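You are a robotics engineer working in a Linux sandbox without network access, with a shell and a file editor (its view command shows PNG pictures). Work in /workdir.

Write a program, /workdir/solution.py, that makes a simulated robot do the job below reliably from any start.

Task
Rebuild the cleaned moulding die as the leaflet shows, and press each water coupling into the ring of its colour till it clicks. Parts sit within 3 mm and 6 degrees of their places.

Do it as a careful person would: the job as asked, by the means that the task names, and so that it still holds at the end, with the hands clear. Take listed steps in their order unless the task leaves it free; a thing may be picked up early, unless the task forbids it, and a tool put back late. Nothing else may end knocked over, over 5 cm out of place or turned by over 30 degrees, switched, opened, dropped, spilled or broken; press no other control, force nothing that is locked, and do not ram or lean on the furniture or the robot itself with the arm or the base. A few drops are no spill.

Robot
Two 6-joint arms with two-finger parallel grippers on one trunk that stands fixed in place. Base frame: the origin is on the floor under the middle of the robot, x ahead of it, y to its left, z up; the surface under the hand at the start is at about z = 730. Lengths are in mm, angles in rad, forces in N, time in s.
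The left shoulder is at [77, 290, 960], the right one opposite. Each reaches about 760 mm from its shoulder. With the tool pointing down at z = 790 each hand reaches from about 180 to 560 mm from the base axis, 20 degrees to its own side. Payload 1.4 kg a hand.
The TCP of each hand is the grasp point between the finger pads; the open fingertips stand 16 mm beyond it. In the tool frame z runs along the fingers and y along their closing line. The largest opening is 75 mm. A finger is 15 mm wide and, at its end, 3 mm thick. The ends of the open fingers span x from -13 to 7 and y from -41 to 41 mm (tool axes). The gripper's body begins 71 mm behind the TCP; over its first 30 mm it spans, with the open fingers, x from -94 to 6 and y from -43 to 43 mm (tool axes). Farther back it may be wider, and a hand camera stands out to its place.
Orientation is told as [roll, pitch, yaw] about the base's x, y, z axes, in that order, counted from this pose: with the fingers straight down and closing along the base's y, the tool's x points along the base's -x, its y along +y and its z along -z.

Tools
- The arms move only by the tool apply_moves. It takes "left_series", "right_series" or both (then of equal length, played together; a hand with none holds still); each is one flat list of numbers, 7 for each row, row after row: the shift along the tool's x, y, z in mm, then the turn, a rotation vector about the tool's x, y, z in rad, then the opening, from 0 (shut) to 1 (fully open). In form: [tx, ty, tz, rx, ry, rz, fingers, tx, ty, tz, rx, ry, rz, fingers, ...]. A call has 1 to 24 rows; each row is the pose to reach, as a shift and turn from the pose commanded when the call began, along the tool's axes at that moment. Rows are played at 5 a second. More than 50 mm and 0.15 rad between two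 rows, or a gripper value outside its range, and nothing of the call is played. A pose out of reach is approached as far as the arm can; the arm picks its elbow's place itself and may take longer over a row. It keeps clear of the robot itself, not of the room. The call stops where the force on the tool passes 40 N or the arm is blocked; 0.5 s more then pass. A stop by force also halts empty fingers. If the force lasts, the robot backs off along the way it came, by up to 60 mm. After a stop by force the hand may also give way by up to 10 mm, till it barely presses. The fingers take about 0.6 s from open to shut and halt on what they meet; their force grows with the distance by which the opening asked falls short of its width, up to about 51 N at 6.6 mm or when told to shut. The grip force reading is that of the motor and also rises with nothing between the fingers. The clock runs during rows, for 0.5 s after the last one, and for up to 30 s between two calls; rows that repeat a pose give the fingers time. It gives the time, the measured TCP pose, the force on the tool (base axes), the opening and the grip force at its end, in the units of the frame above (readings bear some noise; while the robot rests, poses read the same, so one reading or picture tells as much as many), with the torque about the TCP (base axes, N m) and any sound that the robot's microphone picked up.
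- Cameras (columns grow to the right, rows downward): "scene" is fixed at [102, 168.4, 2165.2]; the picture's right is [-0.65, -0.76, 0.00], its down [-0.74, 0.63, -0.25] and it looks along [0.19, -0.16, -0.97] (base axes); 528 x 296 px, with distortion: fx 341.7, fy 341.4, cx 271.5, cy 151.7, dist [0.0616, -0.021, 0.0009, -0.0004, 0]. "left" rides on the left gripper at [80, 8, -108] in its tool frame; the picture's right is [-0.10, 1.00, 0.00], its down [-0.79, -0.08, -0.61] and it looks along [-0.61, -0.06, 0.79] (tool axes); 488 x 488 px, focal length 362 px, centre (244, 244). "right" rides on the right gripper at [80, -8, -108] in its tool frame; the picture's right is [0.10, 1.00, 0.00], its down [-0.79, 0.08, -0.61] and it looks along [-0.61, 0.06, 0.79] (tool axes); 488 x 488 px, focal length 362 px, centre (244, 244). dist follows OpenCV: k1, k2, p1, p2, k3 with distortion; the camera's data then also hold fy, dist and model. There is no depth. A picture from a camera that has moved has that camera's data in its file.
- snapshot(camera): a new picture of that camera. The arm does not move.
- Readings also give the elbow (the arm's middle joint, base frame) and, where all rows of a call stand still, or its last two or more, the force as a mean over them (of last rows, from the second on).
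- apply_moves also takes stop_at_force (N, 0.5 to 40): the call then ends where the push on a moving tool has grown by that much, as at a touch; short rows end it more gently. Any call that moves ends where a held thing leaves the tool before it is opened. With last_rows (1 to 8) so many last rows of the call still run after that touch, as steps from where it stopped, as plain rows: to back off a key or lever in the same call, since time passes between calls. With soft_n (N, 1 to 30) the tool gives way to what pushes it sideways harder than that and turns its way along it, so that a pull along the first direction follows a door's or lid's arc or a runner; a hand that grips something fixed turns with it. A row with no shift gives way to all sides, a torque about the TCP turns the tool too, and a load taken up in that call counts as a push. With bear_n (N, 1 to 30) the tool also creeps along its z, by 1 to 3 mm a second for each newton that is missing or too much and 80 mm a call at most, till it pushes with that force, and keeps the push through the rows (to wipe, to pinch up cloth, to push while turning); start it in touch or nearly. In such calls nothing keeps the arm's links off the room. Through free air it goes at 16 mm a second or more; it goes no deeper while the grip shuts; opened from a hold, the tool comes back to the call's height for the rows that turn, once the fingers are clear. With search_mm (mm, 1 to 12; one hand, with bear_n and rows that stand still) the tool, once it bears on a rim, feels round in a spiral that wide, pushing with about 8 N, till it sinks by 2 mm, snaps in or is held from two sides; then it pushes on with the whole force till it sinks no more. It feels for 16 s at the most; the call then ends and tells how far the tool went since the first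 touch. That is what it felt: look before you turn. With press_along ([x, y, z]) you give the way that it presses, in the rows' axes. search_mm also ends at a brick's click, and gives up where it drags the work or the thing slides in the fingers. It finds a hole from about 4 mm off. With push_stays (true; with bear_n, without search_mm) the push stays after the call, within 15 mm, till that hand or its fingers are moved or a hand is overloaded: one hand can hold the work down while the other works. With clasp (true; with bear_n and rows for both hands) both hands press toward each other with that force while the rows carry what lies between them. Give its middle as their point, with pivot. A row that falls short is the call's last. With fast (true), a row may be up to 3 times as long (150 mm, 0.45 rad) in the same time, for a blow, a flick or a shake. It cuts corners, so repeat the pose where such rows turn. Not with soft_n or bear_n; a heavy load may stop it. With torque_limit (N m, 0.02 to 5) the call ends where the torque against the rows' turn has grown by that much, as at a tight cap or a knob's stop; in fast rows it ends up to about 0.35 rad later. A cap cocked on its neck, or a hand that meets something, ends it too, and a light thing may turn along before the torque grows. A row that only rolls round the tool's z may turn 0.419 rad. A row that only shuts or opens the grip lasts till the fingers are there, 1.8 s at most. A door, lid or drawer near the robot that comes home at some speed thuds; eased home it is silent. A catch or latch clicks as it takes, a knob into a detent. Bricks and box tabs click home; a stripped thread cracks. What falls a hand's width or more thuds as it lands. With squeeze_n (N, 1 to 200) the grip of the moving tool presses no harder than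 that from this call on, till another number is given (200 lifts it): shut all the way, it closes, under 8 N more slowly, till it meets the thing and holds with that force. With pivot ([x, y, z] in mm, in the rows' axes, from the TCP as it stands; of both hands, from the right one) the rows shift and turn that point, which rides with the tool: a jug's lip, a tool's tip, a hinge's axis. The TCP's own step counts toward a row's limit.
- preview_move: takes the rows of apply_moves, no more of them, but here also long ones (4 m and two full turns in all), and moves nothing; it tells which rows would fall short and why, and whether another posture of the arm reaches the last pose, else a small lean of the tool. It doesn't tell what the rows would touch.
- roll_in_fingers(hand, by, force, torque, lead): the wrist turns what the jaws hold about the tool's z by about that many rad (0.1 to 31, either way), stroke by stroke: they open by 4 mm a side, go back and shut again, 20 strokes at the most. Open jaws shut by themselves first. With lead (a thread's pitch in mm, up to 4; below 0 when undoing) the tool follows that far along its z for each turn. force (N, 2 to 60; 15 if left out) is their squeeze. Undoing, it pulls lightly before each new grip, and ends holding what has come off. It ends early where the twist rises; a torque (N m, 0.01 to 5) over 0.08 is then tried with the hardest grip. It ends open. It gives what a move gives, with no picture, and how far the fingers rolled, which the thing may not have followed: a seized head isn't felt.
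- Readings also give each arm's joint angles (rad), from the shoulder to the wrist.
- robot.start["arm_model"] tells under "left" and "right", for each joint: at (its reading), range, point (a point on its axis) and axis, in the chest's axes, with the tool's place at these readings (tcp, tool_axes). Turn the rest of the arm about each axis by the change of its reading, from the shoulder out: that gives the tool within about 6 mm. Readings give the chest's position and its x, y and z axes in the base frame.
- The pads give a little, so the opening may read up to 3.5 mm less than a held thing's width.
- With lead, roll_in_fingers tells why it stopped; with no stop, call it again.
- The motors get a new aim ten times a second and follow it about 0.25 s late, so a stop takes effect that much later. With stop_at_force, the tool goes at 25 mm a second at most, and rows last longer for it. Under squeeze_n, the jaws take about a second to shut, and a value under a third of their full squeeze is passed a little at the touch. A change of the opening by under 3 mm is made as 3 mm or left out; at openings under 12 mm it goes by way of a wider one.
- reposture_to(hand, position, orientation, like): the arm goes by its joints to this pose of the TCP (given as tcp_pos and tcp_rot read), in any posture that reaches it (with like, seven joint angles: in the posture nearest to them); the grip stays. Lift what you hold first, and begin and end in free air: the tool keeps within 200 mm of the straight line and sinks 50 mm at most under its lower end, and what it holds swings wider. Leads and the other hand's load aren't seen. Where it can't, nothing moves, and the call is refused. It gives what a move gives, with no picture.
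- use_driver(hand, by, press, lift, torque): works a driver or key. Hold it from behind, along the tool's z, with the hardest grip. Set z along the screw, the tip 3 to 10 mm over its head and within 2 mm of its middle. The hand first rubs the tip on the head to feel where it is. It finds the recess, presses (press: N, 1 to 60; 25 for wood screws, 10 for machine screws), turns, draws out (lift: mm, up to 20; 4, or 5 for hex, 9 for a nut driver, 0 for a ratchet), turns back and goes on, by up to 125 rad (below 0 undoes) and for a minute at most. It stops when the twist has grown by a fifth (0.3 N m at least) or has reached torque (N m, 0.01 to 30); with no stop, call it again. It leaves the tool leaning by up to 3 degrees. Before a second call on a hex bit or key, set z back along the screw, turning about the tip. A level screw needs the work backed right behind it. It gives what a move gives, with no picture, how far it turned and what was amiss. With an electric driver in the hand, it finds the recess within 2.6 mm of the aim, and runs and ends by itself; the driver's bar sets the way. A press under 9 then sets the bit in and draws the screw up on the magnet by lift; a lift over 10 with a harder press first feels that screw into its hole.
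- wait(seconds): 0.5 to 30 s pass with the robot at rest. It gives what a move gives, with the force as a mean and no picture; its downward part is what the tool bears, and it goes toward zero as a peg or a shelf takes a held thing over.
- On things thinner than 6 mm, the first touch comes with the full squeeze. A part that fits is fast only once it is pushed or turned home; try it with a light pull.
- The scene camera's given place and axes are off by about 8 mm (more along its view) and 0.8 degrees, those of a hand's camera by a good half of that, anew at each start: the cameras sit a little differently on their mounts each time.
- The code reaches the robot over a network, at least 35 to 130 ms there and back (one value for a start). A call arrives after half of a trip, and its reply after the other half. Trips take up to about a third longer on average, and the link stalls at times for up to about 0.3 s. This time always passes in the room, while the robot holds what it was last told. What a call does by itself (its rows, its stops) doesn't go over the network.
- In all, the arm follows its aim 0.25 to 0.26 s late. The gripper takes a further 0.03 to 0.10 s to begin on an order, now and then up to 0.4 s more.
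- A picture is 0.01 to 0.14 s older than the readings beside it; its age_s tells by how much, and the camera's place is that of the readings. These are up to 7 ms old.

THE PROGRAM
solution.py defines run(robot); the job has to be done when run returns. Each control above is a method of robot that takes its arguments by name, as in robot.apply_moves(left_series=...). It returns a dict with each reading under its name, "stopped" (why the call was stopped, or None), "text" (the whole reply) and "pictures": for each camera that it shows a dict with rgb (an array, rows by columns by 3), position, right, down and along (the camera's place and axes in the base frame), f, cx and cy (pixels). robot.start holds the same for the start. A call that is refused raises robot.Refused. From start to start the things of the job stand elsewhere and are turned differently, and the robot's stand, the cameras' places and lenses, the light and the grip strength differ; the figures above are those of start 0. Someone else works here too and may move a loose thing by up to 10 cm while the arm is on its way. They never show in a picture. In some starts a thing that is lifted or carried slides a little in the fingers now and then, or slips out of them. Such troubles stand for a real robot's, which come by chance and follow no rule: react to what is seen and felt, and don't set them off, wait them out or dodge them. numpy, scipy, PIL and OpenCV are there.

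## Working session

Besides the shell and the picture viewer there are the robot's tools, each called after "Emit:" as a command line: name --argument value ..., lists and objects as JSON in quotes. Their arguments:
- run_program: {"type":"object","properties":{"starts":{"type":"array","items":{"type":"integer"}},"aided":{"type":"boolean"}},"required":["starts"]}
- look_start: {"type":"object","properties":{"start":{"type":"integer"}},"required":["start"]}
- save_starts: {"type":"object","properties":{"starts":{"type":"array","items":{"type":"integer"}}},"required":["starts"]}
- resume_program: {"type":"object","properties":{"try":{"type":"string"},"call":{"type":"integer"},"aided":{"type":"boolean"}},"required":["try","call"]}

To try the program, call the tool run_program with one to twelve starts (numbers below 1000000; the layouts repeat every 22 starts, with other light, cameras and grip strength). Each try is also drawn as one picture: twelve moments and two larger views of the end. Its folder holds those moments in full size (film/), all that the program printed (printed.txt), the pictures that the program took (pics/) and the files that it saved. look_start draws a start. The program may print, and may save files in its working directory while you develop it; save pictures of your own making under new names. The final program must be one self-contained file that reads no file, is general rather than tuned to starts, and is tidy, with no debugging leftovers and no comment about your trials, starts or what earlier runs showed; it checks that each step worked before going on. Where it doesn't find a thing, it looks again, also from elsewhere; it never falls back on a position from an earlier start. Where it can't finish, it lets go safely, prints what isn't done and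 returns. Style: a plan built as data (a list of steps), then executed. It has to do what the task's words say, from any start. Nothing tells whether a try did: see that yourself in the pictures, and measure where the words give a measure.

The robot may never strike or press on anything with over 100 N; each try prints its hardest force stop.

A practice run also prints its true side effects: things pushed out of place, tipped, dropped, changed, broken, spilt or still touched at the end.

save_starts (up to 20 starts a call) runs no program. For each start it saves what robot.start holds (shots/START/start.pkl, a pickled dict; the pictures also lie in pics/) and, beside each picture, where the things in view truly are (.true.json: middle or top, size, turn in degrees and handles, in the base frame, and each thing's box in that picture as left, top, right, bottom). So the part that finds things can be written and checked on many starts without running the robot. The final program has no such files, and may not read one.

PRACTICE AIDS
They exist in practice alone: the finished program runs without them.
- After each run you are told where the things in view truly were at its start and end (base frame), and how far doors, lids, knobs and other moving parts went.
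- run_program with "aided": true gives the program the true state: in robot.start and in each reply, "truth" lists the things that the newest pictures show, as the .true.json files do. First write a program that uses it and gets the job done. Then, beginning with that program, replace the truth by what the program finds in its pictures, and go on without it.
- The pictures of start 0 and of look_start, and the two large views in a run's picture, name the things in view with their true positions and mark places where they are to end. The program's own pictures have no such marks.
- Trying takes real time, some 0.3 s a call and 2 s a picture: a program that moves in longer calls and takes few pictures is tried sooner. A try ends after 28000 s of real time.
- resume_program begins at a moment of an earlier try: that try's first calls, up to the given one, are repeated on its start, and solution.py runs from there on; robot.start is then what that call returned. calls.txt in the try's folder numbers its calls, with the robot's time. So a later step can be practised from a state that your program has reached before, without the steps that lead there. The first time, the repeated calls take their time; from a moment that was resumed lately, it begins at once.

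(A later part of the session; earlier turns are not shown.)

```bash
cd /workdir; cat src/a_geom.py src/b_arm.py src/d_bench.py src/d_parts.py src/e_hand.py
```

```text
import contextlib
import functools
import itertools
import re
from collections import Counter
from dataclasses import dataclass

import cv2
import numpy as np
from scipy.optimize import least_squares
from scipy.spatial.transform import Rotation

# ----------------------------------------------------------------- geometry
# Frames are 4 x 4 matrices; most helpers also take stacks of them.

EX, EY, EZ = np.eye(3)
DOWN = np.diag([-1.0, 1.0, -1.0])


def norm(v):
    return np.linalg.norm(v, axis=-1)


def unit(v):
    v = np.asarray(v, float)
    return v / np.maximum(norm(v), 1e-12)[..., None]


def cross(a, b):
    a, b = np.asarray(a), np.asarray(b)
    return a[..., [1, 2, 0]] * b[..., [2, 0, 1]] - a[..., [2, 0, 1]] * b[..., [1, 2, 0]]


def wrap(angle, period=2 * np.pi):
    return (angle + period / 2) % period - period / 2


def turn(w):
    """Rotation matrix of a rotation vector."""
    w = np.asarray(w, float)
    if w.ndim == 1:
        return cv2.Rodrigues(w)[0]
    return Rotation.from_rotvec(w.reshape(-1, 3)).as_matrix().reshape(w.shape + (3,))


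def about(axis, angle):
    return turn(np.asarray(angle, float)[..., None] * axis)


def turn_of(R):
    """Rotation vector of a rotation matrix."""
    return Rotation.from_matrix(R).as_rotvec()


def frame(R=np.eye(3), p=(0, 0, 0)):
    R, p = np.asarray(R), np.asarray(p)
    T = np.zeros(np.broadcast_shapes(R.shape[:-2], p.shape[:-1]) + (4, 4))
    T[..., :3, :3], T[..., :3, 3], T[..., 3, 3] = R, p, 1
    return T


def inv(T):
    R = np.swapaxes(T[..., :3, :3], -1, -2)
    return frame(R, -(R @ T[..., :3, 3:])[..., 0])


def apply(T, points):
    """Points given in T's axes, in outer axes."""
    points = np.asarray(points, float)
    offset = T[..., :3, 3] if T.ndim == 2 or points.ndim == 1 else T[..., None, :3, 3]
    return points @ np.swapaxes(T[..., :3, :3], -1, -2) + offset


def nudged(T, x):
    """T shifted by x[:3] and turned by x[3:] about its own origin, both in outer axes."""
    return frame(turn(x[..., 3:6]) @ T[..., :3, :3], T[..., :3, 3] + x[..., :3])


def shifted(T, d):
    return frame(T[..., :3, :3], T[..., :3, 3] + d)


def difference(A, B):
    """The nudge that takes B to A."""
    spin = turn_of(A[..., :3, :3] @ np.swapaxes(B[..., :3, :3], -1, -2))
    return np.concatenate([A[..., :3, 3] - B[..., :3, 3], spin], -1)


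def nearest_rotation(M):
    u, _, v = np.linalg.svd(M)
    return u @ v


def swing(a, b):
    """The least rotation that takes direction a to direction b."""
    axis = cross(a, b)
    return about(unit(axis) if norm(axis) > 1e-9 else unit(cross(a, [0.3, 0.9, 0.1])), np.arctan2(norm(axis), a @ b))


def tool_axes(heading, lean=0.0, roll=0.0):
    """Fingers down, the camera looking along heading; lean swings the fingertips forward."""
    return about(EZ, heading) @ about(-EY, lean) @ about(EX, roll) @ DOWN


def combinations(*ranges):
    """Every combination of the values, as one flat array for each range."""
    return [a.ravel() for a in np.meshgrid(*ranges, indexing="ij")]


# --------------------------------------------------------------- kinematics

JOINTS = [0, 1, 3, 4, 5, 6]
STIFFNESS = np.array([80.0, 80.0, 80.0, 10.0, 10.0, 10.0])     # N m / rad
OPENING = 75.0


class Chain:
    """An arm as its motors read it, in the base frame."""

    def __init__(self, start, side):
        model = start["arm_model"][side]
        chest = frame(nearest_rotation(np.array(start["chest axes"], float).T), start["chest position"])
        self.at = np.array(model["at"])[JOINTS]
        self.low, self.high = np.array(model["range"])[JOINTS].T
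        self.points = apply(chest, np.array(model["point"])[JOINTS])
        self.axes = unit(np.array(model["axis"])[JOINTS]) @ chest[:3, :3].T
        self.tool = chest @ frame(nearest_rotation(np.array(model["tool_axes"]).T), model["tcp"])
        tool, points, axes = self.links(np.array([0, 0, np.pi / 2, np.pi / 2, np.pi / 2, 0]))
        self.sign = -np.sign(axes[0, 2])
        self.shoulder = np.r_[points[0, :2], points[1, 2]]
        self.offset, self.upper = points[1, 0] - points[0, 0], points[2, 2] - points[1, 2]
        forearm = points[3] - points[2]
        self.fore, self.crook = norm(forearm), np.arctan2(forearm[2], forearm[0])
        self.drop = points[3, 2] - points[4, 2]
        self.wrist = apply(inv(tool), points[3] - self.drop * EZ)

    def links(self, q):
        """The tool's frame, and a point and a direction for each joint's axis."""
        T, points, axes = frame(p=0 * q[..., :3]), [], []
        for i, (point, axis) in enumerate(zip(self.points, self.axes)):
            points.append(apply(T, point))
            axes.append(T[..., :3, :3] @ axis)
            R = T[..., :3, :3] @ about(axis, q[..., i] - self.at[i])
            T = frame(R, points[-1] - R @ point)
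        return T @ self.tool, np.stack(points, -2), np.stack(axes, -2)

    def forward(self, q):
        return self.links(q)[0]

    def levers(self, q, point):
        """How a point of the tool moves for each radian of each joint."""
        T, points, axes = self.links(q)
        return cross(axes, apply(T, point)[..., None, :] - points)

    def give(self, q, point):
        """How far (rad) the joints give under a newton that hangs on a point of the tool."""
        return self.levers(q, point)[..., 2] * 1e-3 / STIFFNESS

    def inverse(self, T):
        """Joint angles for a tool frame (elbow up); out of reach the elbow comes out stretched."""
        wrist = apply(T, self.wrist) - self.shoulder
        azimuth = np.arctan2(wrist[..., 1], wrist[..., 0])
        M = about(-EZ, azimuth) @ T[..., :3, :3] @ DOWN
        pitch, side = np.arctan2(M[..., 0, 2], M[..., 2, 2]), -np.arcsin(np.clip(M[..., 1, 2], -1, 1))
        out = norm(wrist[..., :2]) - self.offset + self.drop * np.sin(pitch)
        up = wrist[..., 2] + self.drop * np.cos(pitch)
        bend = (out ** 2 + up ** 2 - self.upper ** 2 - self.fore ** 2) / (2 * self.upper * self.fore)
        bend = np.arccos(np.clip(bend, -1, 1))
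        lift = np.arctan2(out, up) - np.arctan2(self.fore * np.sin(bend), self.upper + self.fore * np.cos(bend))
        elbow = bend + self.crook
        return np.stack([-self.sign * azimuth, lift, elbow, pitch + np.pi - lift - elbow,
                         np.pi / 2 + self.sign * side, self.sign * np.arctan2(M[..., 1, 0], M[..., 1, 1])], -1)

    def margin(self, q):
        """How far (rad) a posture is from the nearest end of a joint or from a stretched elbow."""
        ends = np.minimum(q - self.low, self.high - q).min(-1)
        return np.minimum(ends, (q[..., 2] - self.crook - 0.3) / 2)

    def weight_torques(self, q):
        """Rough gravity torques (N m); they bend the joints beyond what the motors read."""
        T, points, axes = self.links(q)
        weights = np.array([0, 1.5, 1.0, 0.5, 0.4, 0.7])[:, None] * 9.81e-3
        middles = np.concatenate([(points[..., :-1, :] + points[..., 1:, :]) / 2, apply(T, [[-35, 0, -100]])], -2)
        outer = np.triu(np.ones((6, 6)))
        return (cross(outer @ (weights * middles) - outer @ weights * points, -EZ) * axes).sum(-1)


class Calibration:
    """Where tool and camera truly are for given joint readings, learnt from pictures of the die.

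    Unknowns: joint offsets, the place of the arm's foot, the camera's mount, sag and play.
    The readings are zeroed at a middle pose, so joint offsets do not shift the tool there.
    """

    SPREAD = np.r_[0.01, 0.015, 0.015, 0.1, 0.04, 0.05, 25, 25, 4, 0.012, 0.015, 0.03, [6.0] * 3, [0.007] * 3,
                   1e-4, 0.001, 0.003, 0.007, 0.01, 0.003, [0.0012] * 6]

    def __init__(self, chain, mount, base):
        self.chain, self.nominal, self.base = chain, mount, base
        middle = chain.inverse(frame(DOWN, [390, chain.shoulder[1], 790]))
        self.zeroing = chain.levers(middle, np.zeros(3)).T
        self.x = np.zeros(len(self.SPREAD))
        self.samples, self.mounts = [], []
        self.local = np.eye(4)      # what the latest picture adds to the model, for the moves that follow it

    def foot(self, x):
        middle = frame(p=self.chain.points[0])
        return self.base @ nudged(middle, x[6:12]) @ inv(middle)

    def mount(self, x=None):
        return nudged(self.nominal, (self.x if x is None else x)[12:18])

    def model(self, q, trend, torques, x):
        bent = q + x[:6] + x[18:24] * torques + x[24:30] * trend
        return self.foot(x) @ shifted(self.chain.forward(bent), -self.zeroing @ x[:6])

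    def tool(self, q, trend=0.0):
        return self.local @ self.model(q, trend, self.chain.weight_torques(q), self.x)

    def joints(self, tool):
        """The readings at which the tool truly stands at this frame."""
        true = inv(self.local @ self.foot(self.x)) @ tool
        q = self.chain.inverse(shifted(true, self.zeroing @ self.x[:6])) - self.x[:6]
        return q - self.x[18:24] * self.chain.weight_torques(q)

    def margin(self, tool):
        """The joints' room (rad) at this frame: both the true angles and the readings need it."""
        true = inv(self.foot(self.x)) @ tool
        read = self.chain.inverse(shifted(true, self.zeroing @ self.x[:6])) - self.x[:6]
        return np.minimum(self.chain.margin(self.chain.inverse(true)), self.chain.margin(read))

    def learn(self, q, trend, camera, covariance):
        """Adds a measured camera frame with the covariance of its nudge."""
        slack = np.eye(6)
        slack[:3, 3:] = -np.cross(np.eye(3), 150 * camera[:3, 2]).T
        noise = covariance + slack @ np.diag([0.35] * 3 + [0.0013] * 3) ** 2 @ slack.T
        self.samples.append((q, trend, camera, np.linalg.inv(np.linalg.cholesky(noise))))
        self.fit()

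    def learn_mount(self, mount, covariance):
        """Adds a measured frame of the camera on the tool."""
        noise = covariance + np.diag([0.15] * 3 + [0.001] * 3) ** 2
        self.mounts.append((mount, np.linalg.inv(np.linalg.cholesky(noise))))
        self.fit()

    def fit(self):
        q, trend, cameras, whiten = (np.array(column) for column in zip(*self.samples))
        torques = self.chain.weight_torques(q)

        def misfit(z):
            x = z * self.SPREAD
            misses = whiten @ difference(self.model(q, trend, torques, x) @ self.mount(x), cameras)[..., None]
            rows = np.concatenate([misses.ravel()] + [w @ difference(self.mount(x), m) for m, w in self.mounts])
            return np.r_[rows / (1 + (rows / 4) ** 2) ** 0.25, z]

        self.x = least_squares(misfit, self.x / self.SPREAD, max_nfev=15, ftol=1e-4).x * self.SPREAD


# ------------------------------------------------------- the die and its bench
# The world frame is the die's: origin in the middle of its top, x towards the rings, z up.

BENCH_HEIGHT = 730.0
MAT, TABLE = -35.0, -43.0
RINGS = [("blue", 58, 60), ("red", 58, 20), ("red", 58, -20), ("blue", 58, -60)]
PILLAR_HOLES = [(x, y, 9.3 if x < 0 < y else 7.2) for x in (56, -56) for y in (108, -108)]
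LABEL = (-61, -54)
LEAFLET_TILT = np.radians(60.3)


def standing(shape, x, y, z, name=""):
    return Thing(shape, frame(p=[x, y, z + shape.height / 2]), name)


DIE = standing(Box((160, 260, 35), "grey"), 0, 0, MAT)
BOARD = standing(Box((319, 840, 8), "mat"), -30, 0, TABLE)
STICKER = standing(Box((16, 114, 0.2), "white"), -178, 0, MAT)
RACKS = [standing(Box((86, 146, 16), "white", [(x, y, 3.7) for x in (-30, 30) for y in (-60, 0, 60)]), 20, 290, MAT),
         standing(Box((27, 177, 13), "white", [(0, y, 4.4) for y in (-75, -25, 25, 75)]), -20, -285, MAT),
         standing(Box((30, 30, 19), "white", [(0, 0, 5.9)]), -105, -215, MAT)]
RACKS += [standing(Box((2 * r + 18, 2 * r + 18, 21), "white", [(0, 0, r - 0.1)]), 60, y, MAT)
          for y, r in ((-210, 7), (-260, 7), (-310, 9), (-360, 7))]


def die_outline(filled=()):
    """The edges on the die's top, but for those of the places that are filled."""
    marks = [((0, y), rectangle(0, y, 0, 45, 45)) for y in (-60, 0, 60)]
    marks += [((0, y), rectangle(0, y, 0, 33, 19, 4)) for y in (-108, 108)]
    marks += [((x, y), circle(x, y, 0, r)) for x, y, r in PILLAR_HOLES]
    marks += [((-54, 0), circle(-54, 0, 0, 6.3))]
    free = [edge for at, edge in marks if all(norm(np.subtract(at, f[:2])) > 8 for f in filled)]
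    rings = [circle(x + 0.2, y, 0, 11.25, 20) for _, x, y in RINGS]
    return joined([rectangle(0, 0, 0, 160, 260), rectangle(*LABEL, 0, 18, 48)] + rings + free)


def top_edges(thing):
    x, y, z = thing.middle + thing.shape.half[2] * EZ
    rim = rectangle(x, y, z, *2 * thing.shape.half[:2], 6 + thing.shape.reach / 60)
    return joined([rim] + [circle(x + dx, y + dy, z, r, 12) for dx, dy, r in thing.shape.holes])


def landmarks(filled=()):
    return joined([die_outline(filled)] + [top_edges(thing) for thing in RACKS + [BOARD]])


def pin(length, colour):
    return Turned([(0, 2.3, colour), (1.8, 3.6, colour), (15, 3.6, colour), (15, 6, colour), (length - 4, 6, colour),
                   (length, 4.5, colour)])


def pillar(r):
    return Turned([(0, r - 1.5, "grey"), (1.6, r - 0.15, "grey"), (20, r - 0.15, "grey"), (20, r + 3.4, "grey"),
                   (24, r + 3.4, "grey"), (24, r + 1, "grey"), (66, r + 1, "grey"), (72, r - 1.5, "grey")])


def coupling(colour):
    return Turned([(0, 3, "brass"), (1.5, 4.2, "brass"), (12, 4.2, colour), (12, 8.4, colour), (28, 8.4, "brass"),
                   (28, 4.5, "brass"), (34, 4.5, "brass"), (34, 5.5, "brass"), (37, 5.5, "brass"), (38, 4.5, "brass")], 2.5)


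def insert(colour):
    return Box((44, 44, 30), colour, [(-12, 0, 4.1), (12, 0, 4.1)], 1.8)


SPRUE = Turned([(0, 4.5, "brass"), (1.3, 5.6, "brass"), (18, 5.6, "brass"), (18, 14, "brass"), (30, 14, "brass"),
                (31, 13.3, "brass")], 2.6)

# In the order in which they are easiest to tell from everything else.
SHAPES = {"copper insert": insert("copper"), "brass insert": insert("brass"), "steel insert": insert("grey"),
          "lock block": Box((31.5, 17.5, 29.8), "black", (), 1.9), "sprue bush": SPRUE,
          "blue water coupling": coupling("blue"), "red water coupling": coupling("red"),
          "guide pillar": pillar(7), "thick guide pillar": pillar(9),
          "tall core pin": pin(47, "black"), "short core pin": pin(33, "grey")}


def weight(shape):
    """Roughly, in newtons."""
    if isinstance(shape, Box):
        return 8e-5 * np.prod(2 * shape.half)
    return 8e-5 * np.pi * np.diff(shape.z) @ (shape.r[1:] * shape.r[:-1])


# ------------------------------------------------------------------ the hand
# In tool axes; y is counted outwards from the pad.

FINGER_EDGE = np.array([[6.7, 24.1, -54.3], [6.7, 6.9, -13.4], [6.7, 3.7, 4.7], [6.7, 2.0, 13.6], [5.5, -0.2, 14.1],
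                        [-4.6, -0.25, 14.0], [-17.8, -0.05, 0.4], [-31.0, 0.2, -19.1], [-42.0, 0.0, -44.3]])
FINGER_TIP, FINGER_FRONT = 15.5, 7.0


def finger_back(z):
    """How far the blade of a finger spreads away from the camera."""
    return np.interp(z, [-44, -39, -28, 0, FINGER_TIP], [-95, -70, -50, -19, -4.5])


def finger_points():
    points = []
    for z in (FINGER_TIP, 10, 3, -6, -17, -28, -39, -44, -55):
        thickness = np.interp(z, [-54, -13, 0, FINGER_TIP], [25, 7.5, 5.2, 3])
        for x in steps(finger_back(z), FINGER_FRONT, np.interp(z, [-44, 3], [15, 6])):
            points += [[x, y, z] for y in (0, thickness)]
    return np.array(points)


FINGER = finger_points()
PALM = np.column_stack(combinations(steps(-104, 14, 15), steps(-55, 55, 14), [-58]))
WRIST = np.column_stack(combinations([-110, -44, 22], [-65, 0, 65], [-110, -180, -250]))


def both_fingers(points, gap):
    return [(points + [0, gap / 2, 0]) * [1, side, 1] for side in (-1, 1)]


def body_points(mount):
    """Points on the outside of the gripper's body and its camera."""
    camera = apply(mount, np.column_stack(combinations([-16, 0, 16], [-16, 0, 16], [4, -28])))
    stalk = np.column_stack(combinations(steps(10, 80, 12), [-12, 12], [-118]))
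    return np.vstack([PALM, WRIST, camera, stalk])


def hand_points(gap, mount):
    return np.vstack(both_fingers(FINGER, gap) + [body_points(mount)])


def finger_outline():
    edge = joined([line(a, b, 1.5) for a, b in zip(FINGER_EDGE, FINGER_EDGE[1:])])
    points, tangents = (column[edge[0][:, 2] > -36] for column in edge)
    return np.vstack(both_fingers(points, OPENING)), np.vstack(both_fingers(tangents, 0))


def hand_cover(gap, front_only):
    """Patches, in tool axes, that together cover what the hand hides from its camera.

    Only the fingers' fronts can hide a part that is between them.
    """
    front = [[FINGER_FRONT, 0, z] for z in (14.3, -54)]
    tip, root = np.vstack([FINGER_EDGE[1:5], front]), np.vstack([FINGER_EDGE[:2], front[1], [7, 0, -13.4]])
    base = [[7, 26, -54], [7, 26, -75], [7, 0, -75], [7, 0, -54], [-20, 0, -75]]
    patches = [tip, root] + ([] if front_only else [np.vstack([FINGER_EDGE[4:], [[-42, 0, -70]], front]), base])
    rail = np.column_stack(combinations([-20, 14], [-70, 70], [-64, -85]))
    return [side for patch in patches for side in both_fingers(np.array(patch), gap)] + [rail]
```

```bash
cd /workdir; cat src/i_look.py src/j_grips.py src/k_bench.py
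```

```text
# ---------------------------------------------------------- where to look from

def viewpoints(arm, targets, distances, heights, leans=(-0.25, 0.0, 0.25, 0.5), rolls=(0.0,), room=25):
    """Tool frames in reach and clear of things that put one of the targets before the fingertips."""
    targets = np.atleast_2d(targets)
    index, distance, yaw, lean, roll = combinations(np.arange(len(targets)), distances, np.linspace(-1.5, 1.5, 9), leans, rolls)
    axes, mount = tool_axes(arm.radial(targets[index]) + yaw, lean, roll), arm.cal.mount()
    spot = mount[:3, 3] + distance[:, None] * (mount[:3, :3] @ unit([0, -0.28, 1]))
    tools = frame(axes, targets[index] - (axes @ spot[..., None])[..., 0])
    tools = tools[arm.can_reach(tools, 0.1)]
    return tools[heights.headroom(apply(tools, hand_points(OPENING, mount)[::3])) > room]


def sight(arm, tools, points, heights):
    """For each frame and point: how sharply the camera would see it, and from which direction."""
    cameras = tools @ arm.cal.mount()
    local = apply(inv(cameras), points)
    rays = cameras[:, None, :3, 3] - points
    sharp = (sample(arm.lens.free(arm.cal.mount(), OPENING), arm.lens.project(local * [1.08, 1.08, 1])) > 0) * (local[..., 2] > 60)
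    rays, distance = unit(rays), norm(rays)
    for along in (6, 14, 24, 36, 50, 70, 95):
        passing = points + along * rays
        sharp = sharp * (passing[..., 2] > heights.at(passing))
    return sharp * np.clip(rays[..., 2] * 2.5 - 0.5, 0, 1) * 250 / np.maximum(distance, 200), rays


def tour(arm, tools, points, heights, count, earlier=()):
    """Yields frames, one after the other, that add most to seeing the points from many sides."""
    sharp, rays = sight(arm, tools, points, heights)
    worth = sharp.copy()

    def discount(seen, directions):
        alike = np.exp(((rays * directions).sum(-1) - 1) / 0.09)
        worth[:] *= 1 - np.minimum(seen, 1) * (0.35 + 0.6 * alike)

    for view in earlier:
        discount(view.sees(points) * 250 / norm(view.eye - points), unit(view.eye - points))
    for _ in range(min(count, len(tools))):
        travel = np.abs(arm.cal.joints(tools) - arm.posture).max(1)
        best = np.argmax(worth.sum(1) * (1 - 0.06 * travel))
        yield tools[best]
        discount(sharp[best], rays[best])
        worth[best] = 0


# --------------------------------------------------------- choosing the grips
# Risks are rough numbers that add up; 1 is about as bad as two more moves of a part.

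class Grips:
    """Ways to hold a part: its frames in tool axes, each with its width and its risk."""

    def __init__(self, poses, widths, risks):
        self.poses, self.widths, self.risks = np.asarray(poses), np.asarray(widths), np.asarray(risks)


def held_poses(shape):
    """Frames of a shape between the fingers."""
    swings = about(EY, np.arange(48) * np.pi / 24)
    if isinstance(shape, Box):
        faces = np.concatenate([about(EZ, [0, np.pi / 2]), about(EX, [np.pi / 2, -np.pi / 2])])
        k, face, x, z = combinations(np.arange(0, 48, 2), np.arange(4), np.arange(-7, 10, 4), np.arange(6, 23, 2.5))
        return frame(swings[k] @ DOWN @ faces[face], np.c_[x, 0 * x, z])
    depths = np.array([11.5, 10, 8, 4.5])
    k, level, z = combinations(np.arange(-18, 19), steps(3 - shape.half[2], shape.half[2] - 2, 3.5), depths)
    sideways = frame(swings[k] @ DOWN, np.c_[0 * z + 0.5, 0 * z, z]) @ frame(p=-level[:, None] * EZ)
    endways = [frame(turn(side * EX * np.pi / 2), [0.5, 0, z]) for side in (-1, 1) for z in depths]
    return np.concatenate([sideways, endways])


@functools.cache
def grips_of(shape):
    """The grips in which the pads bear well on a shape."""
    skin, found = shape.skin(1.3 if isinstance(shape, Turned) else 2.5), []
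    for pose in held_poses(shape):
        x, y, z = (points := apply(pose, skin)).T
        between = (x < FINGER_FRONT + 1.5) & (z < FINGER_TIP + 1.5) & (x > finger_back(z) - 1.5)
        width = 2 * np.abs(y[between]).max(initial=0)
        bite = np.min([6.7 - x, 14.1 - z, x + np.minimum(12 - z / 2, 9), z + 15], 0)
        touched = (np.abs(y) > width / 2 - 0.3) & (bite > 0)
        if touched.sum() > 3 and width < 60 and z.min() > -45:
            span = norm(points[touched].std(0) * [1, 0, 1])
            offset = points[touched].mean(0) * [1, 0, 1] - pose[:3, 3]
            risk = (2.5 * np.exp(-min(bite[touched].max(), 5.5) / 1.3) + 1.5 * np.exp(-span / 1.3)
                    + 0.03 * norm(cross(offset, pose[:3, 2])) + 0.004 * norm(offset))
            if risk < 0.9:
                found.append((pose, width, risk))
    return Grips(*zip(*found))


def levelled(pose):
    """A round part's pose, spun so that its y axis is level."""
    axis = pose[:3, 2]
    side = unit(cross(EZ, axis) if abs(axis[2]) < 0.9999 else cross(axis, EX))
    return frame(np.c_[cross(side, axis), side, axis], pose[:3, 3])


class Place:
    """Where a part rests, depth mm deep in a hole, and the poses in which a hand may have it there.

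    From a slack hole a part may be let go aslant: it rights itself.
    """

    def __init__(self, shape, pose, depth=0.0, risk=0.0, spins=48, slack=False):
        self.shape, self.pose, self.depth, self.slack = shape, pose, depth, slack
        self.mouth = pose[2, 3] - shape.half[2] + depth
        origin, spins = (pose, 2) if isinstance(shape, Box) else (levelled(pose), spins)
        spin, tilt = combinations(np.arange(spins) * 2 * np.pi / spins, [0, 0.13, 0.26] if slack else [0])
        mouth = frame(p=(depth - shape.half[2]) * EZ)
        aslant = shifted(mouth @ frame(about(EY, tilt)), shape.half[0] * tilt[:, None] * EZ) @ inv(mouth)
        self.poses, self.risks, self.exact = origin @ frame(about(EZ, spin)) @ aslant, risk + 1.2 * tilt, tilt == 0

    def putting(self, grips):
        """What putting a part here adds to the risk; a leaning hand's camera sees a tight hole badly."""
        lean = np.arccos(np.clip(-slants(self.poses, grips)[2], -1, 1))
        tight = self.depth > 0 and not self.slack
        return self.risks[:, None] + (np.where(lean < 0.7, 2.5 * np.maximum(lean - 0.3, 0), np.inf) if tight else 0 * lean)


class Room:
    """What a hand has to keep clear of: fixed things, and loose ones, which fall at a touch."""

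    RADII = (0, 2, 4, 7, 11)
    WEIGHTS = np.array([0.1, 0.35, 0.12, 0.04, 0.0, 1.0, 1.3, 0.6, 0.2, 0.05])
    SOFTNESS = np.repeat([1.0, 2.5], 5)

    def __init__(self, fixed, loose):
        self.heights = fixed.plus(loose)
        maps = fixed, Heights(np.full_like(fixed.cells, 3 * TABLE)).plus(loose)
        self.cells = np.stack([heights.grown(r).cells.ravel() for heights in maps for r in self.RADII], -1)

    def headroom(self, tools, points):
        """For each frame and each map: how far the lowest of the points is above what stands near it."""
        rows = np.float32(shifted(tools, np.r_[0.5 - Heights.CORNER, 0])[:, :3].transpose(1, 2, 0))
        x, y, z = np.float32(np.c_[points, np.ones(len(points))]) @ rows
        under = self.cells.take(x.astype(np.int32) * np.int32(Heights.SIZE[1]) + y.astype(np.int32), 0, mode="clip")
        return np.subtract(z[..., None], under, out=under).min(0)

    def risk(self, headroom):
        risk = np.exp(-np.maximum(headroom, 0) / self.SOFTNESS) @ self.WEIGHTS
        return np.where(headroom[..., [0, 5]].min(-1) < 0, np.inf, risk)


def way_out(tools):
    """The direction nearest to straight up in which the open fingers slide off a part."""
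    closing = tools[..., :3, 1]
    return unit(EZ - closing * closing[..., 2:])


def slants(poses, grips):
    """For each pose of a part and each grip: how steeply the tool's x, y and z axes rise."""
    return [poses[:, 2, :3] @ grips.poses[:, axis, :3].T for axis in range(3)]


def rate(arm, poses, grips, room, plays=(5,)):
    """For each pose of a part and each grip: the risk of having the hand there, and the best play of the fingers."""
    risks, best_play = np.full((2, len(poses), len(grips.poses)), np.inf)
    back, roll, up = slants(poses, grips)
    pairs, body = np.argwhere((up < -0.36) & (np.abs(roll) < 0.45) & (back < 0.6)), body_points(arm.cal.mount())
    for chunk in np.array_split(pairs, len(pairs) // 2000 + 1):
        tools = poses[chunk[:, 0]] @ inv(grips.poses[chunk[:, 1]])
        keep = room.headroom(tools, np.vstack([[0, 0, 12], body[::7] - 4 * EZ]))[:, 0] > 0
        keep[keep] = arm.can_reach(tools[keep], 0.03)
        keep[keep] = arm.can_reach(shifted(tools[keep], 45 * EZ), 0.02)
        (i, k), tools = chunk[keep].T, tools[keep]

        def fingers(play, lift=0):
            aside, above = tools[:, :3, 1] * (grips.widths[k, None] / 2 + play), lift * way_out(tools)
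            return np.minimum(*[room.headroom(shifted(tools, side * aside + above), FINGER * [1, side, 1])
                                for side in (-1, 1)])

        shut, lifts = room.headroom(tools, body) - 4, [0]
        if len(plays) > 1:
            shut, lifts = np.minimum(shut, fingers(0)), [0, 15]
        options = [room.risk(np.min([shut] + [fingers(play, lift) for lift in lifts], 0)) + 2 * np.exp(-play / 1.6)
                   for play in plays]
        posture = 0.6 * np.exp((0.03 - arm.cal.margin(tools)) / 0.06) + 0.6 * (1 + up[i, k]) + 2 * roll[i, k] ** 2
        risks[i, k], best_play[i, k] = np.min(options, 0) + posture, np.array(plays)[np.argmin(options, 0)]
    return risks, best_play


def resting_turns(shape):
    """The ways in which a shape may be laid down between two grips."""
    if isinstance(shape, Turned):
        return turn(EY * np.pi / 2)[None]
    return np.concatenate([about(EX, np.arange(3) * np.pi / 2), turn(EY * np.pi / 2)[None]])


def stages(shape, things):
    """Free places where a part can wait: on the mat before the die, or in a hole."""
    x, y, heading, k = combinations([-165, -125], np.arange(-150, 151, 60), np.arange(24) * np.pi / 12,
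                                    np.arange(len(resting_turns(shape))))
    poses = frame(about(EZ, heading) @ resting_turns(shape)[k], np.c_[x, y, 0 * x])
    poses = shifted(poses, (MAT - apply(poses, shape.corners)[..., 2].min(1))[:, None] * EZ)
    places = [Place(shape, pose, risk=0.1, spins=2) for pose in poses]
    if isinstance(shape, Turned):
        stem = shape.z[shape.r.argmax()] + shape.half[2]
        places += [Place(shape, frame(p=[-150, y, MAT + shape.half[2]]), risk=0.8, spins=24) for y in range(-150, 151, 60)]
        places += [Place(shape, pose, min(stem, 12), 0.3, 24) for pose in racked(shape)]
        places += [Place(shape, frame(p=[x, y, shape.half[2] - stem]), stem, 0.1, 24, slack=True)
                   for x, y, r in PILLAR_HOLES if shape.r[1] + 1.5 < r < shape.r.max() - 1]
    return [place for place in places if all(thing.distance(place.pose[:3, 3]) > shape.half[0] + 22 for thing in things)]


class Move:
    """One carry of a part: by which arm, in which grip, from which frame of the tool and to which place."""

    def __init__(self, arm, held, width, play, tool, place, risk):
        self.arm, self.held, self.width, self.play = arm, held, width, play
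        self.tool, self.place, self.risk = tool, place, risk


CARRY = 0.5


def first_move(arms, part, goals, between, room):
    """The first of the least risky series of carries that brings a part to one of the goals, or None."""
    grips, start, places = grips_of(part.shape), Place(part.shape, part.pose), goals + between
    poses, extra, exact = joined([(place.poses, place.putting(grips), place.exact) for place in places])
    firsts = np.cumsum([0] + [len(place.poses) for place in places[:-1]])
    picks = [rate(arm, start.poses, grips, room, (3, 5.5, 9)) for arm in arms]
    takes, puts = [], []
    for arm in arms:
        risks = rate(arm, poses, grips, room)[0]
        takes.append(np.minimum.reduceat(np.where(exact[:, None], risks, np.inf), firsts) + grips.risks + CARRY)
        puts.append(np.minimum.reduceat(risks + extra, firsts))
    takes, puts = np.array(takes), np.array(puts)
    rest = np.r_[np.zeros(len(goals)), np.full(len(between), np.inf)]
    for _ in range(3):
        rest = np.minimum(rest, (takes + (puts + rest[:, None]).min(1, keepdims=True)).min((0, 2)))
    onward = puts + rest[:, None]
    total = np.array([risks for risks, _ in picks]) + (onward.min(1) + grips.risks + CARRY)[:, None]
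    a, i, k = np.unravel_index(total.argmin(), total.shape)
    if np.isinf(total[a, i, k]):
        return None
    return Move(arms[a], grips.poses[k], grips.widths[k], picks[a][1][i, k], start.poses[i] @ inv(grips.poses[k]),
                places[onward[a, :, k].argmin()], total[a, i, k])


# ------------------------------------------------------ keeping track of things

class Bench:
    """What is known of the things on the bench."""

    def __init__(self, names):
        self.names, self.furniture, self.loose, self.fitted = names, [], [], []
        self.ground = Heights.table().plus([BOARD, DIE] + RACKS)

    def things(self, without=None):
        return [DIE] + RACKS + self.furniture + [part for part in self.loose + self.fitted if part is not without]

    def heights(self, without=None):
        return self.ground.plus([part for part in self.loose + self.fitted if part is not without])

    def room(self, without=None):
        return Room(self.ground.plus(self.fitted), [part for part in self.loose if part is not without])

    def missing(self):
        """The names of the parts whose places are not known."""
        return list((Counter(self.names) - Counter(part.name for part in self.loose + self.fitted)).elements())

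    def search(self, views, low, high, lost=None):
        """Checks the loose parts in a region against new views, and seeks those that are missing."""
        for part in [part for part in self.loose if (low < part.middle[:2]).all() and (part.middle[:2] < high).all()]:
            others, trial = self.things(part), Thing(part.shape, part.pose)
            count, share, _ = fit_thing(trial, best_views(views, part, others, 5), others, (3, 2), [1, 1, 1, 0.02, 0.02, 0.04])
            if 0 < share < 0.45 and count / share > 80:
                self.loose.remove(part)
        if self.missing():
            search = Search(views, self.things(), low, high)
            self.loose += [part for part in search.find(self.missing(), lost) if part.merit > 0.5]

    def align(self, view, roughly, blockers):
        """Sets a view's camera right by the landmarks in it: (points matched, covariance)."""
        guess = view.camera
        reaches, spread = ((8, 6, 4, 3, 2, 2), (3.0, 0.01)) if roughly else ((3, 2, 2), (0.7, 0.002))
        count, share, covariance = align_camera(view, landmarks([part.middle for part in self.fitted]), reaches, spread, blockers)
        if count > 60 and share > 0.55:
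            return count, covariance
        view.camera = guess
        return 0, None

    def look(self, arm, load=None):
        """Takes a picture, and corrects the arm's calibration by it."""
        arm.cal.local = np.eye(4)
        view, blockers = arm.look(), self.things(load and load.part)
        if load:
            self.align(view, True, blockers + [Thing(load.part.shape, arm.tool @ load.held)])
        else:
            count, covariance = self.align(view, True, blockers)
            if count:
                arm.cal.learn(*view.readings, view.camera, covariance)
            if count < 150:
                view.camera = arm.tool @ arm.cal.mount()
                self.align(view, False, blockers)
        arm.cal.local = view.camera @ inv(arm.tool @ arm.cal.mount())
        return view

    def confirm(self, part, view, place=None):
        """Whether a view shows a loose part about where it should be; if so, its pose is set right."""
        if place and place.depth and not place.slack:
            turns, shifts, spread = np.eye(3)[None], steps(-1, place.depth, 0.7)[:, None] * EZ, [0.4, 0.4, 2, 0.01, 0.01, 0.02]
        else:
            upright = isinstance(part.shape, Turned) and part.pose[2, 2] > 0.995
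            x, y = combinations(steps(-7, 7, 1), steps(-7, 7, 1))
            turns, shifts = about(EZ, [0] if upright else steps(-0.3, 0.3, 0.075)), np.c_[x, y, 0 * x]
            spread = [4, 4, 0.4, 0.012, 0.012, 0.1]
        seen, share = max(two_fits(part, view, self.things(part), turns, shifts, spread), key=lambda fit: fit[1])
        if share > 0.55:
            part.pose = seen
        return share > 0.55

    def accept(self, name, seat):
        """Whether a part of this name sits at a seat; it then counts as fitted."""
        for part in self.loose:
            off = part.middle - seat.pose[:3, 3]
            if part.name == name and norm(off[:2]) < 2.2 and off[2] < 2 and part.pose[2, 2] > 0.996:
                self.loose.remove(part)
                self.fitted.append(part)
                part.pose = shifted(part.pose, -off[2] * EZ)
                return True
        return False


def two_fits(thing, view, others, turns, shifts, spread):
    """A fit from the thing's pose, and one from the best of a scan: each (pose, share of edges seen)."""
    fits = []
    for pose in (thing.pose, scan(thing, [view], others, turns, shifts)):
        trial = Thing(thing.shape, pose)
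        count, share, _ = fit_thing(trial, [view], others, (5, 4, 3, 2, 2), spread)
        fits.append((trial.pose, share * min(1, count / 30)))
    return fits


class Load:
    """A part in a hand: its frame in tool axes, and the width at which it is held."""

    def __init__(self, part, held, width):
        self.part, self.held, self.width = part, held, width

    @property
    def points(self):
        return apply(self.held, self.part.shape.skin(6.0))

    @property
    def tip(self):
        return apply(self.held, -self.part.shape.half[2] * EZ)

    def measure(self, arm, view):
        """Corrects how the part sits between the fingers, as far as a view shows it clearly."""
        mount = arm.cal.mount()
        close = View(view.rgb, arm.lens, mount, arm.lens.free(mount, arm.gap, True))
        across = unit(cross(EY, self.held[:3, 3] - close.eye))
        near, far = two_fits(Thing(self.part.shape, self.held), close, [], about(EY, steps(-0.3, 0.3, 0.05)),
                             steps(-7, 7, 0.7)[:, None] * across, [0.6, 0.4, 0.6, 0.005, 0.012, 0.005])
        held, share = far if far[1] > max(near[1] + 0.15, 0.62) else near
        if share > 0.58:
            self.held = held
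```

```bash
cd /workdir; ls; diff old/src_018/h_arm.py src/h_arm.py | grep '^<' | head -130
```

```text
__pycache__
an10.py
an11.py
an12.py
an13.py
an14.py
an15.py
an16.py
an17.py
an2.py
an3.py
an4.py
an5.py
an6.py
an7.py
an8.py
an9.py
cache
cal0.txt
calib_run.py
dev_tail.py
dv.py
ed.py
evald.py
exp1.py
exp2.py
exp3.py
exp4.py
exp5.py
exp6.py
exp7.py
fing.py
fing2.py
fitgen.py
lay.py
lg.py
meanpics.pkl
mk.sh
mounts.pkl
o1
o2
old
p1
p2
pics
probe.py
prof.py
recal.py
runs
shots
sig.txt
solution.py
src
start0
survey_run.py
t1.py
t2.py
t3.py
t4.py
t5.py
t6.py
t7.py
tl.py
top.txt
truth.pkl
truthfit.py
v
< TREMBLE = 0.018 * np.array([0.6, 1, -1, 1, 1, 1])      # rad, a little more than the joints stick
<         self.trim, self.trend = np.zeros(6), np.zeros(6)
<     def play(self, postures, force=None, shake=None, **options):
<         """Goes through joint postures, one a row, while the force changes evenly; gives the replies' text.
< 
<         Each joint is told more by what friction and force take from it.
<         """
<         postures, force, text = np.asarray(postures), self.force if force is None else force, ""
<         trends = np.array(list(itertools.accumulate(np.diff([self.posture, *postures], axis=0) / 0.002,
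<                                                     lambda trend, step: np.clip(trend + step, -1, 1), initial=self.trend)))
<         forces = np.linspace(self.force, force, len(postures) + 1)[1:, None]
<         commands = postures + self.trim + forces * self.chain.give(postures, self.point)
<         commands += trends[1:] * FRICTION if shake is None else shake
<         self.force, self.posture, self.trend = force, postures[-1], trends[-1] * (shake is None)
<             self.command, commands, text = commands[count - 1], commands[count:], text + self.reply["text"]
<         return text
<         self.force, self.trim, self.trend, self.in_step = 0.0, np.zeros(6), np.zeros(6), False
<     def slide(self, tool, pace=5.0, force=None, **options):
<         return self.play(self.line(self.aim, tool, pace), force, **options)
<                 self.trim = np.zeros(6)
<     def tremble(self):
<         """Comes to rest with a dying shake, which frees the joints from their friction."""
<         swings = np.repeat(np.linspace(1, 0, 10) * (-1.0) ** np.arange(10), 2)
<         self.play([self.posture] * len(swings), shake=swings[:, None] * TREMBLE)
< 
<     def miss(self, point):
<         """What a point of the tool lacks of being where it should be."""
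<         return apply(self.aim, point) - apply(self.tool, point)
< 
<     def make_up(self, nudge):
<         """Tells the joints that much more from now on."""
<         self.trim = self.trim + self.cal.joints(nudged(self.aim, nudge)) - self.cal.joints(self.aim)
< 
<     def settle(self, tool, point):
<         """Brings a point of the tool to rest where this frame has it."""
<         self.slide(tool, 10)
<         for _ in range(3):
<             self.tremble()
<             if norm(self.miss(point) * [1, 1, 0.2]) < 1.2:
<                 break
<             self.make_up(0.7 * difference(self.aim, self.tool))
<     def creep(self, tool, point):
<         """Moves along a straight line in small steps, and steers a point of the tool along it."""
<         for posture in self.line(self.aim, tool, 3):
<             self.play([posture])
<             self.make_up(np.r_[np.clip(0.45 * self.miss(point), -1, 1), 0, 0, 0])
< 
<     def feel(self, force):
<         """Lets the robot feel downwards for a hole, and push in."""
<         self.reply = self.robot.apply_moves(**self.rows(np.array([self.command] * 2)), bear_n=force, search_mm=5,
<                                             press_along=(-self.read[2, :3]).tolist())
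<         self.lose_command()
<     def grip(self, opening, rows=4, **options):
<         return self.play([self.posture] * rows, **options)
```

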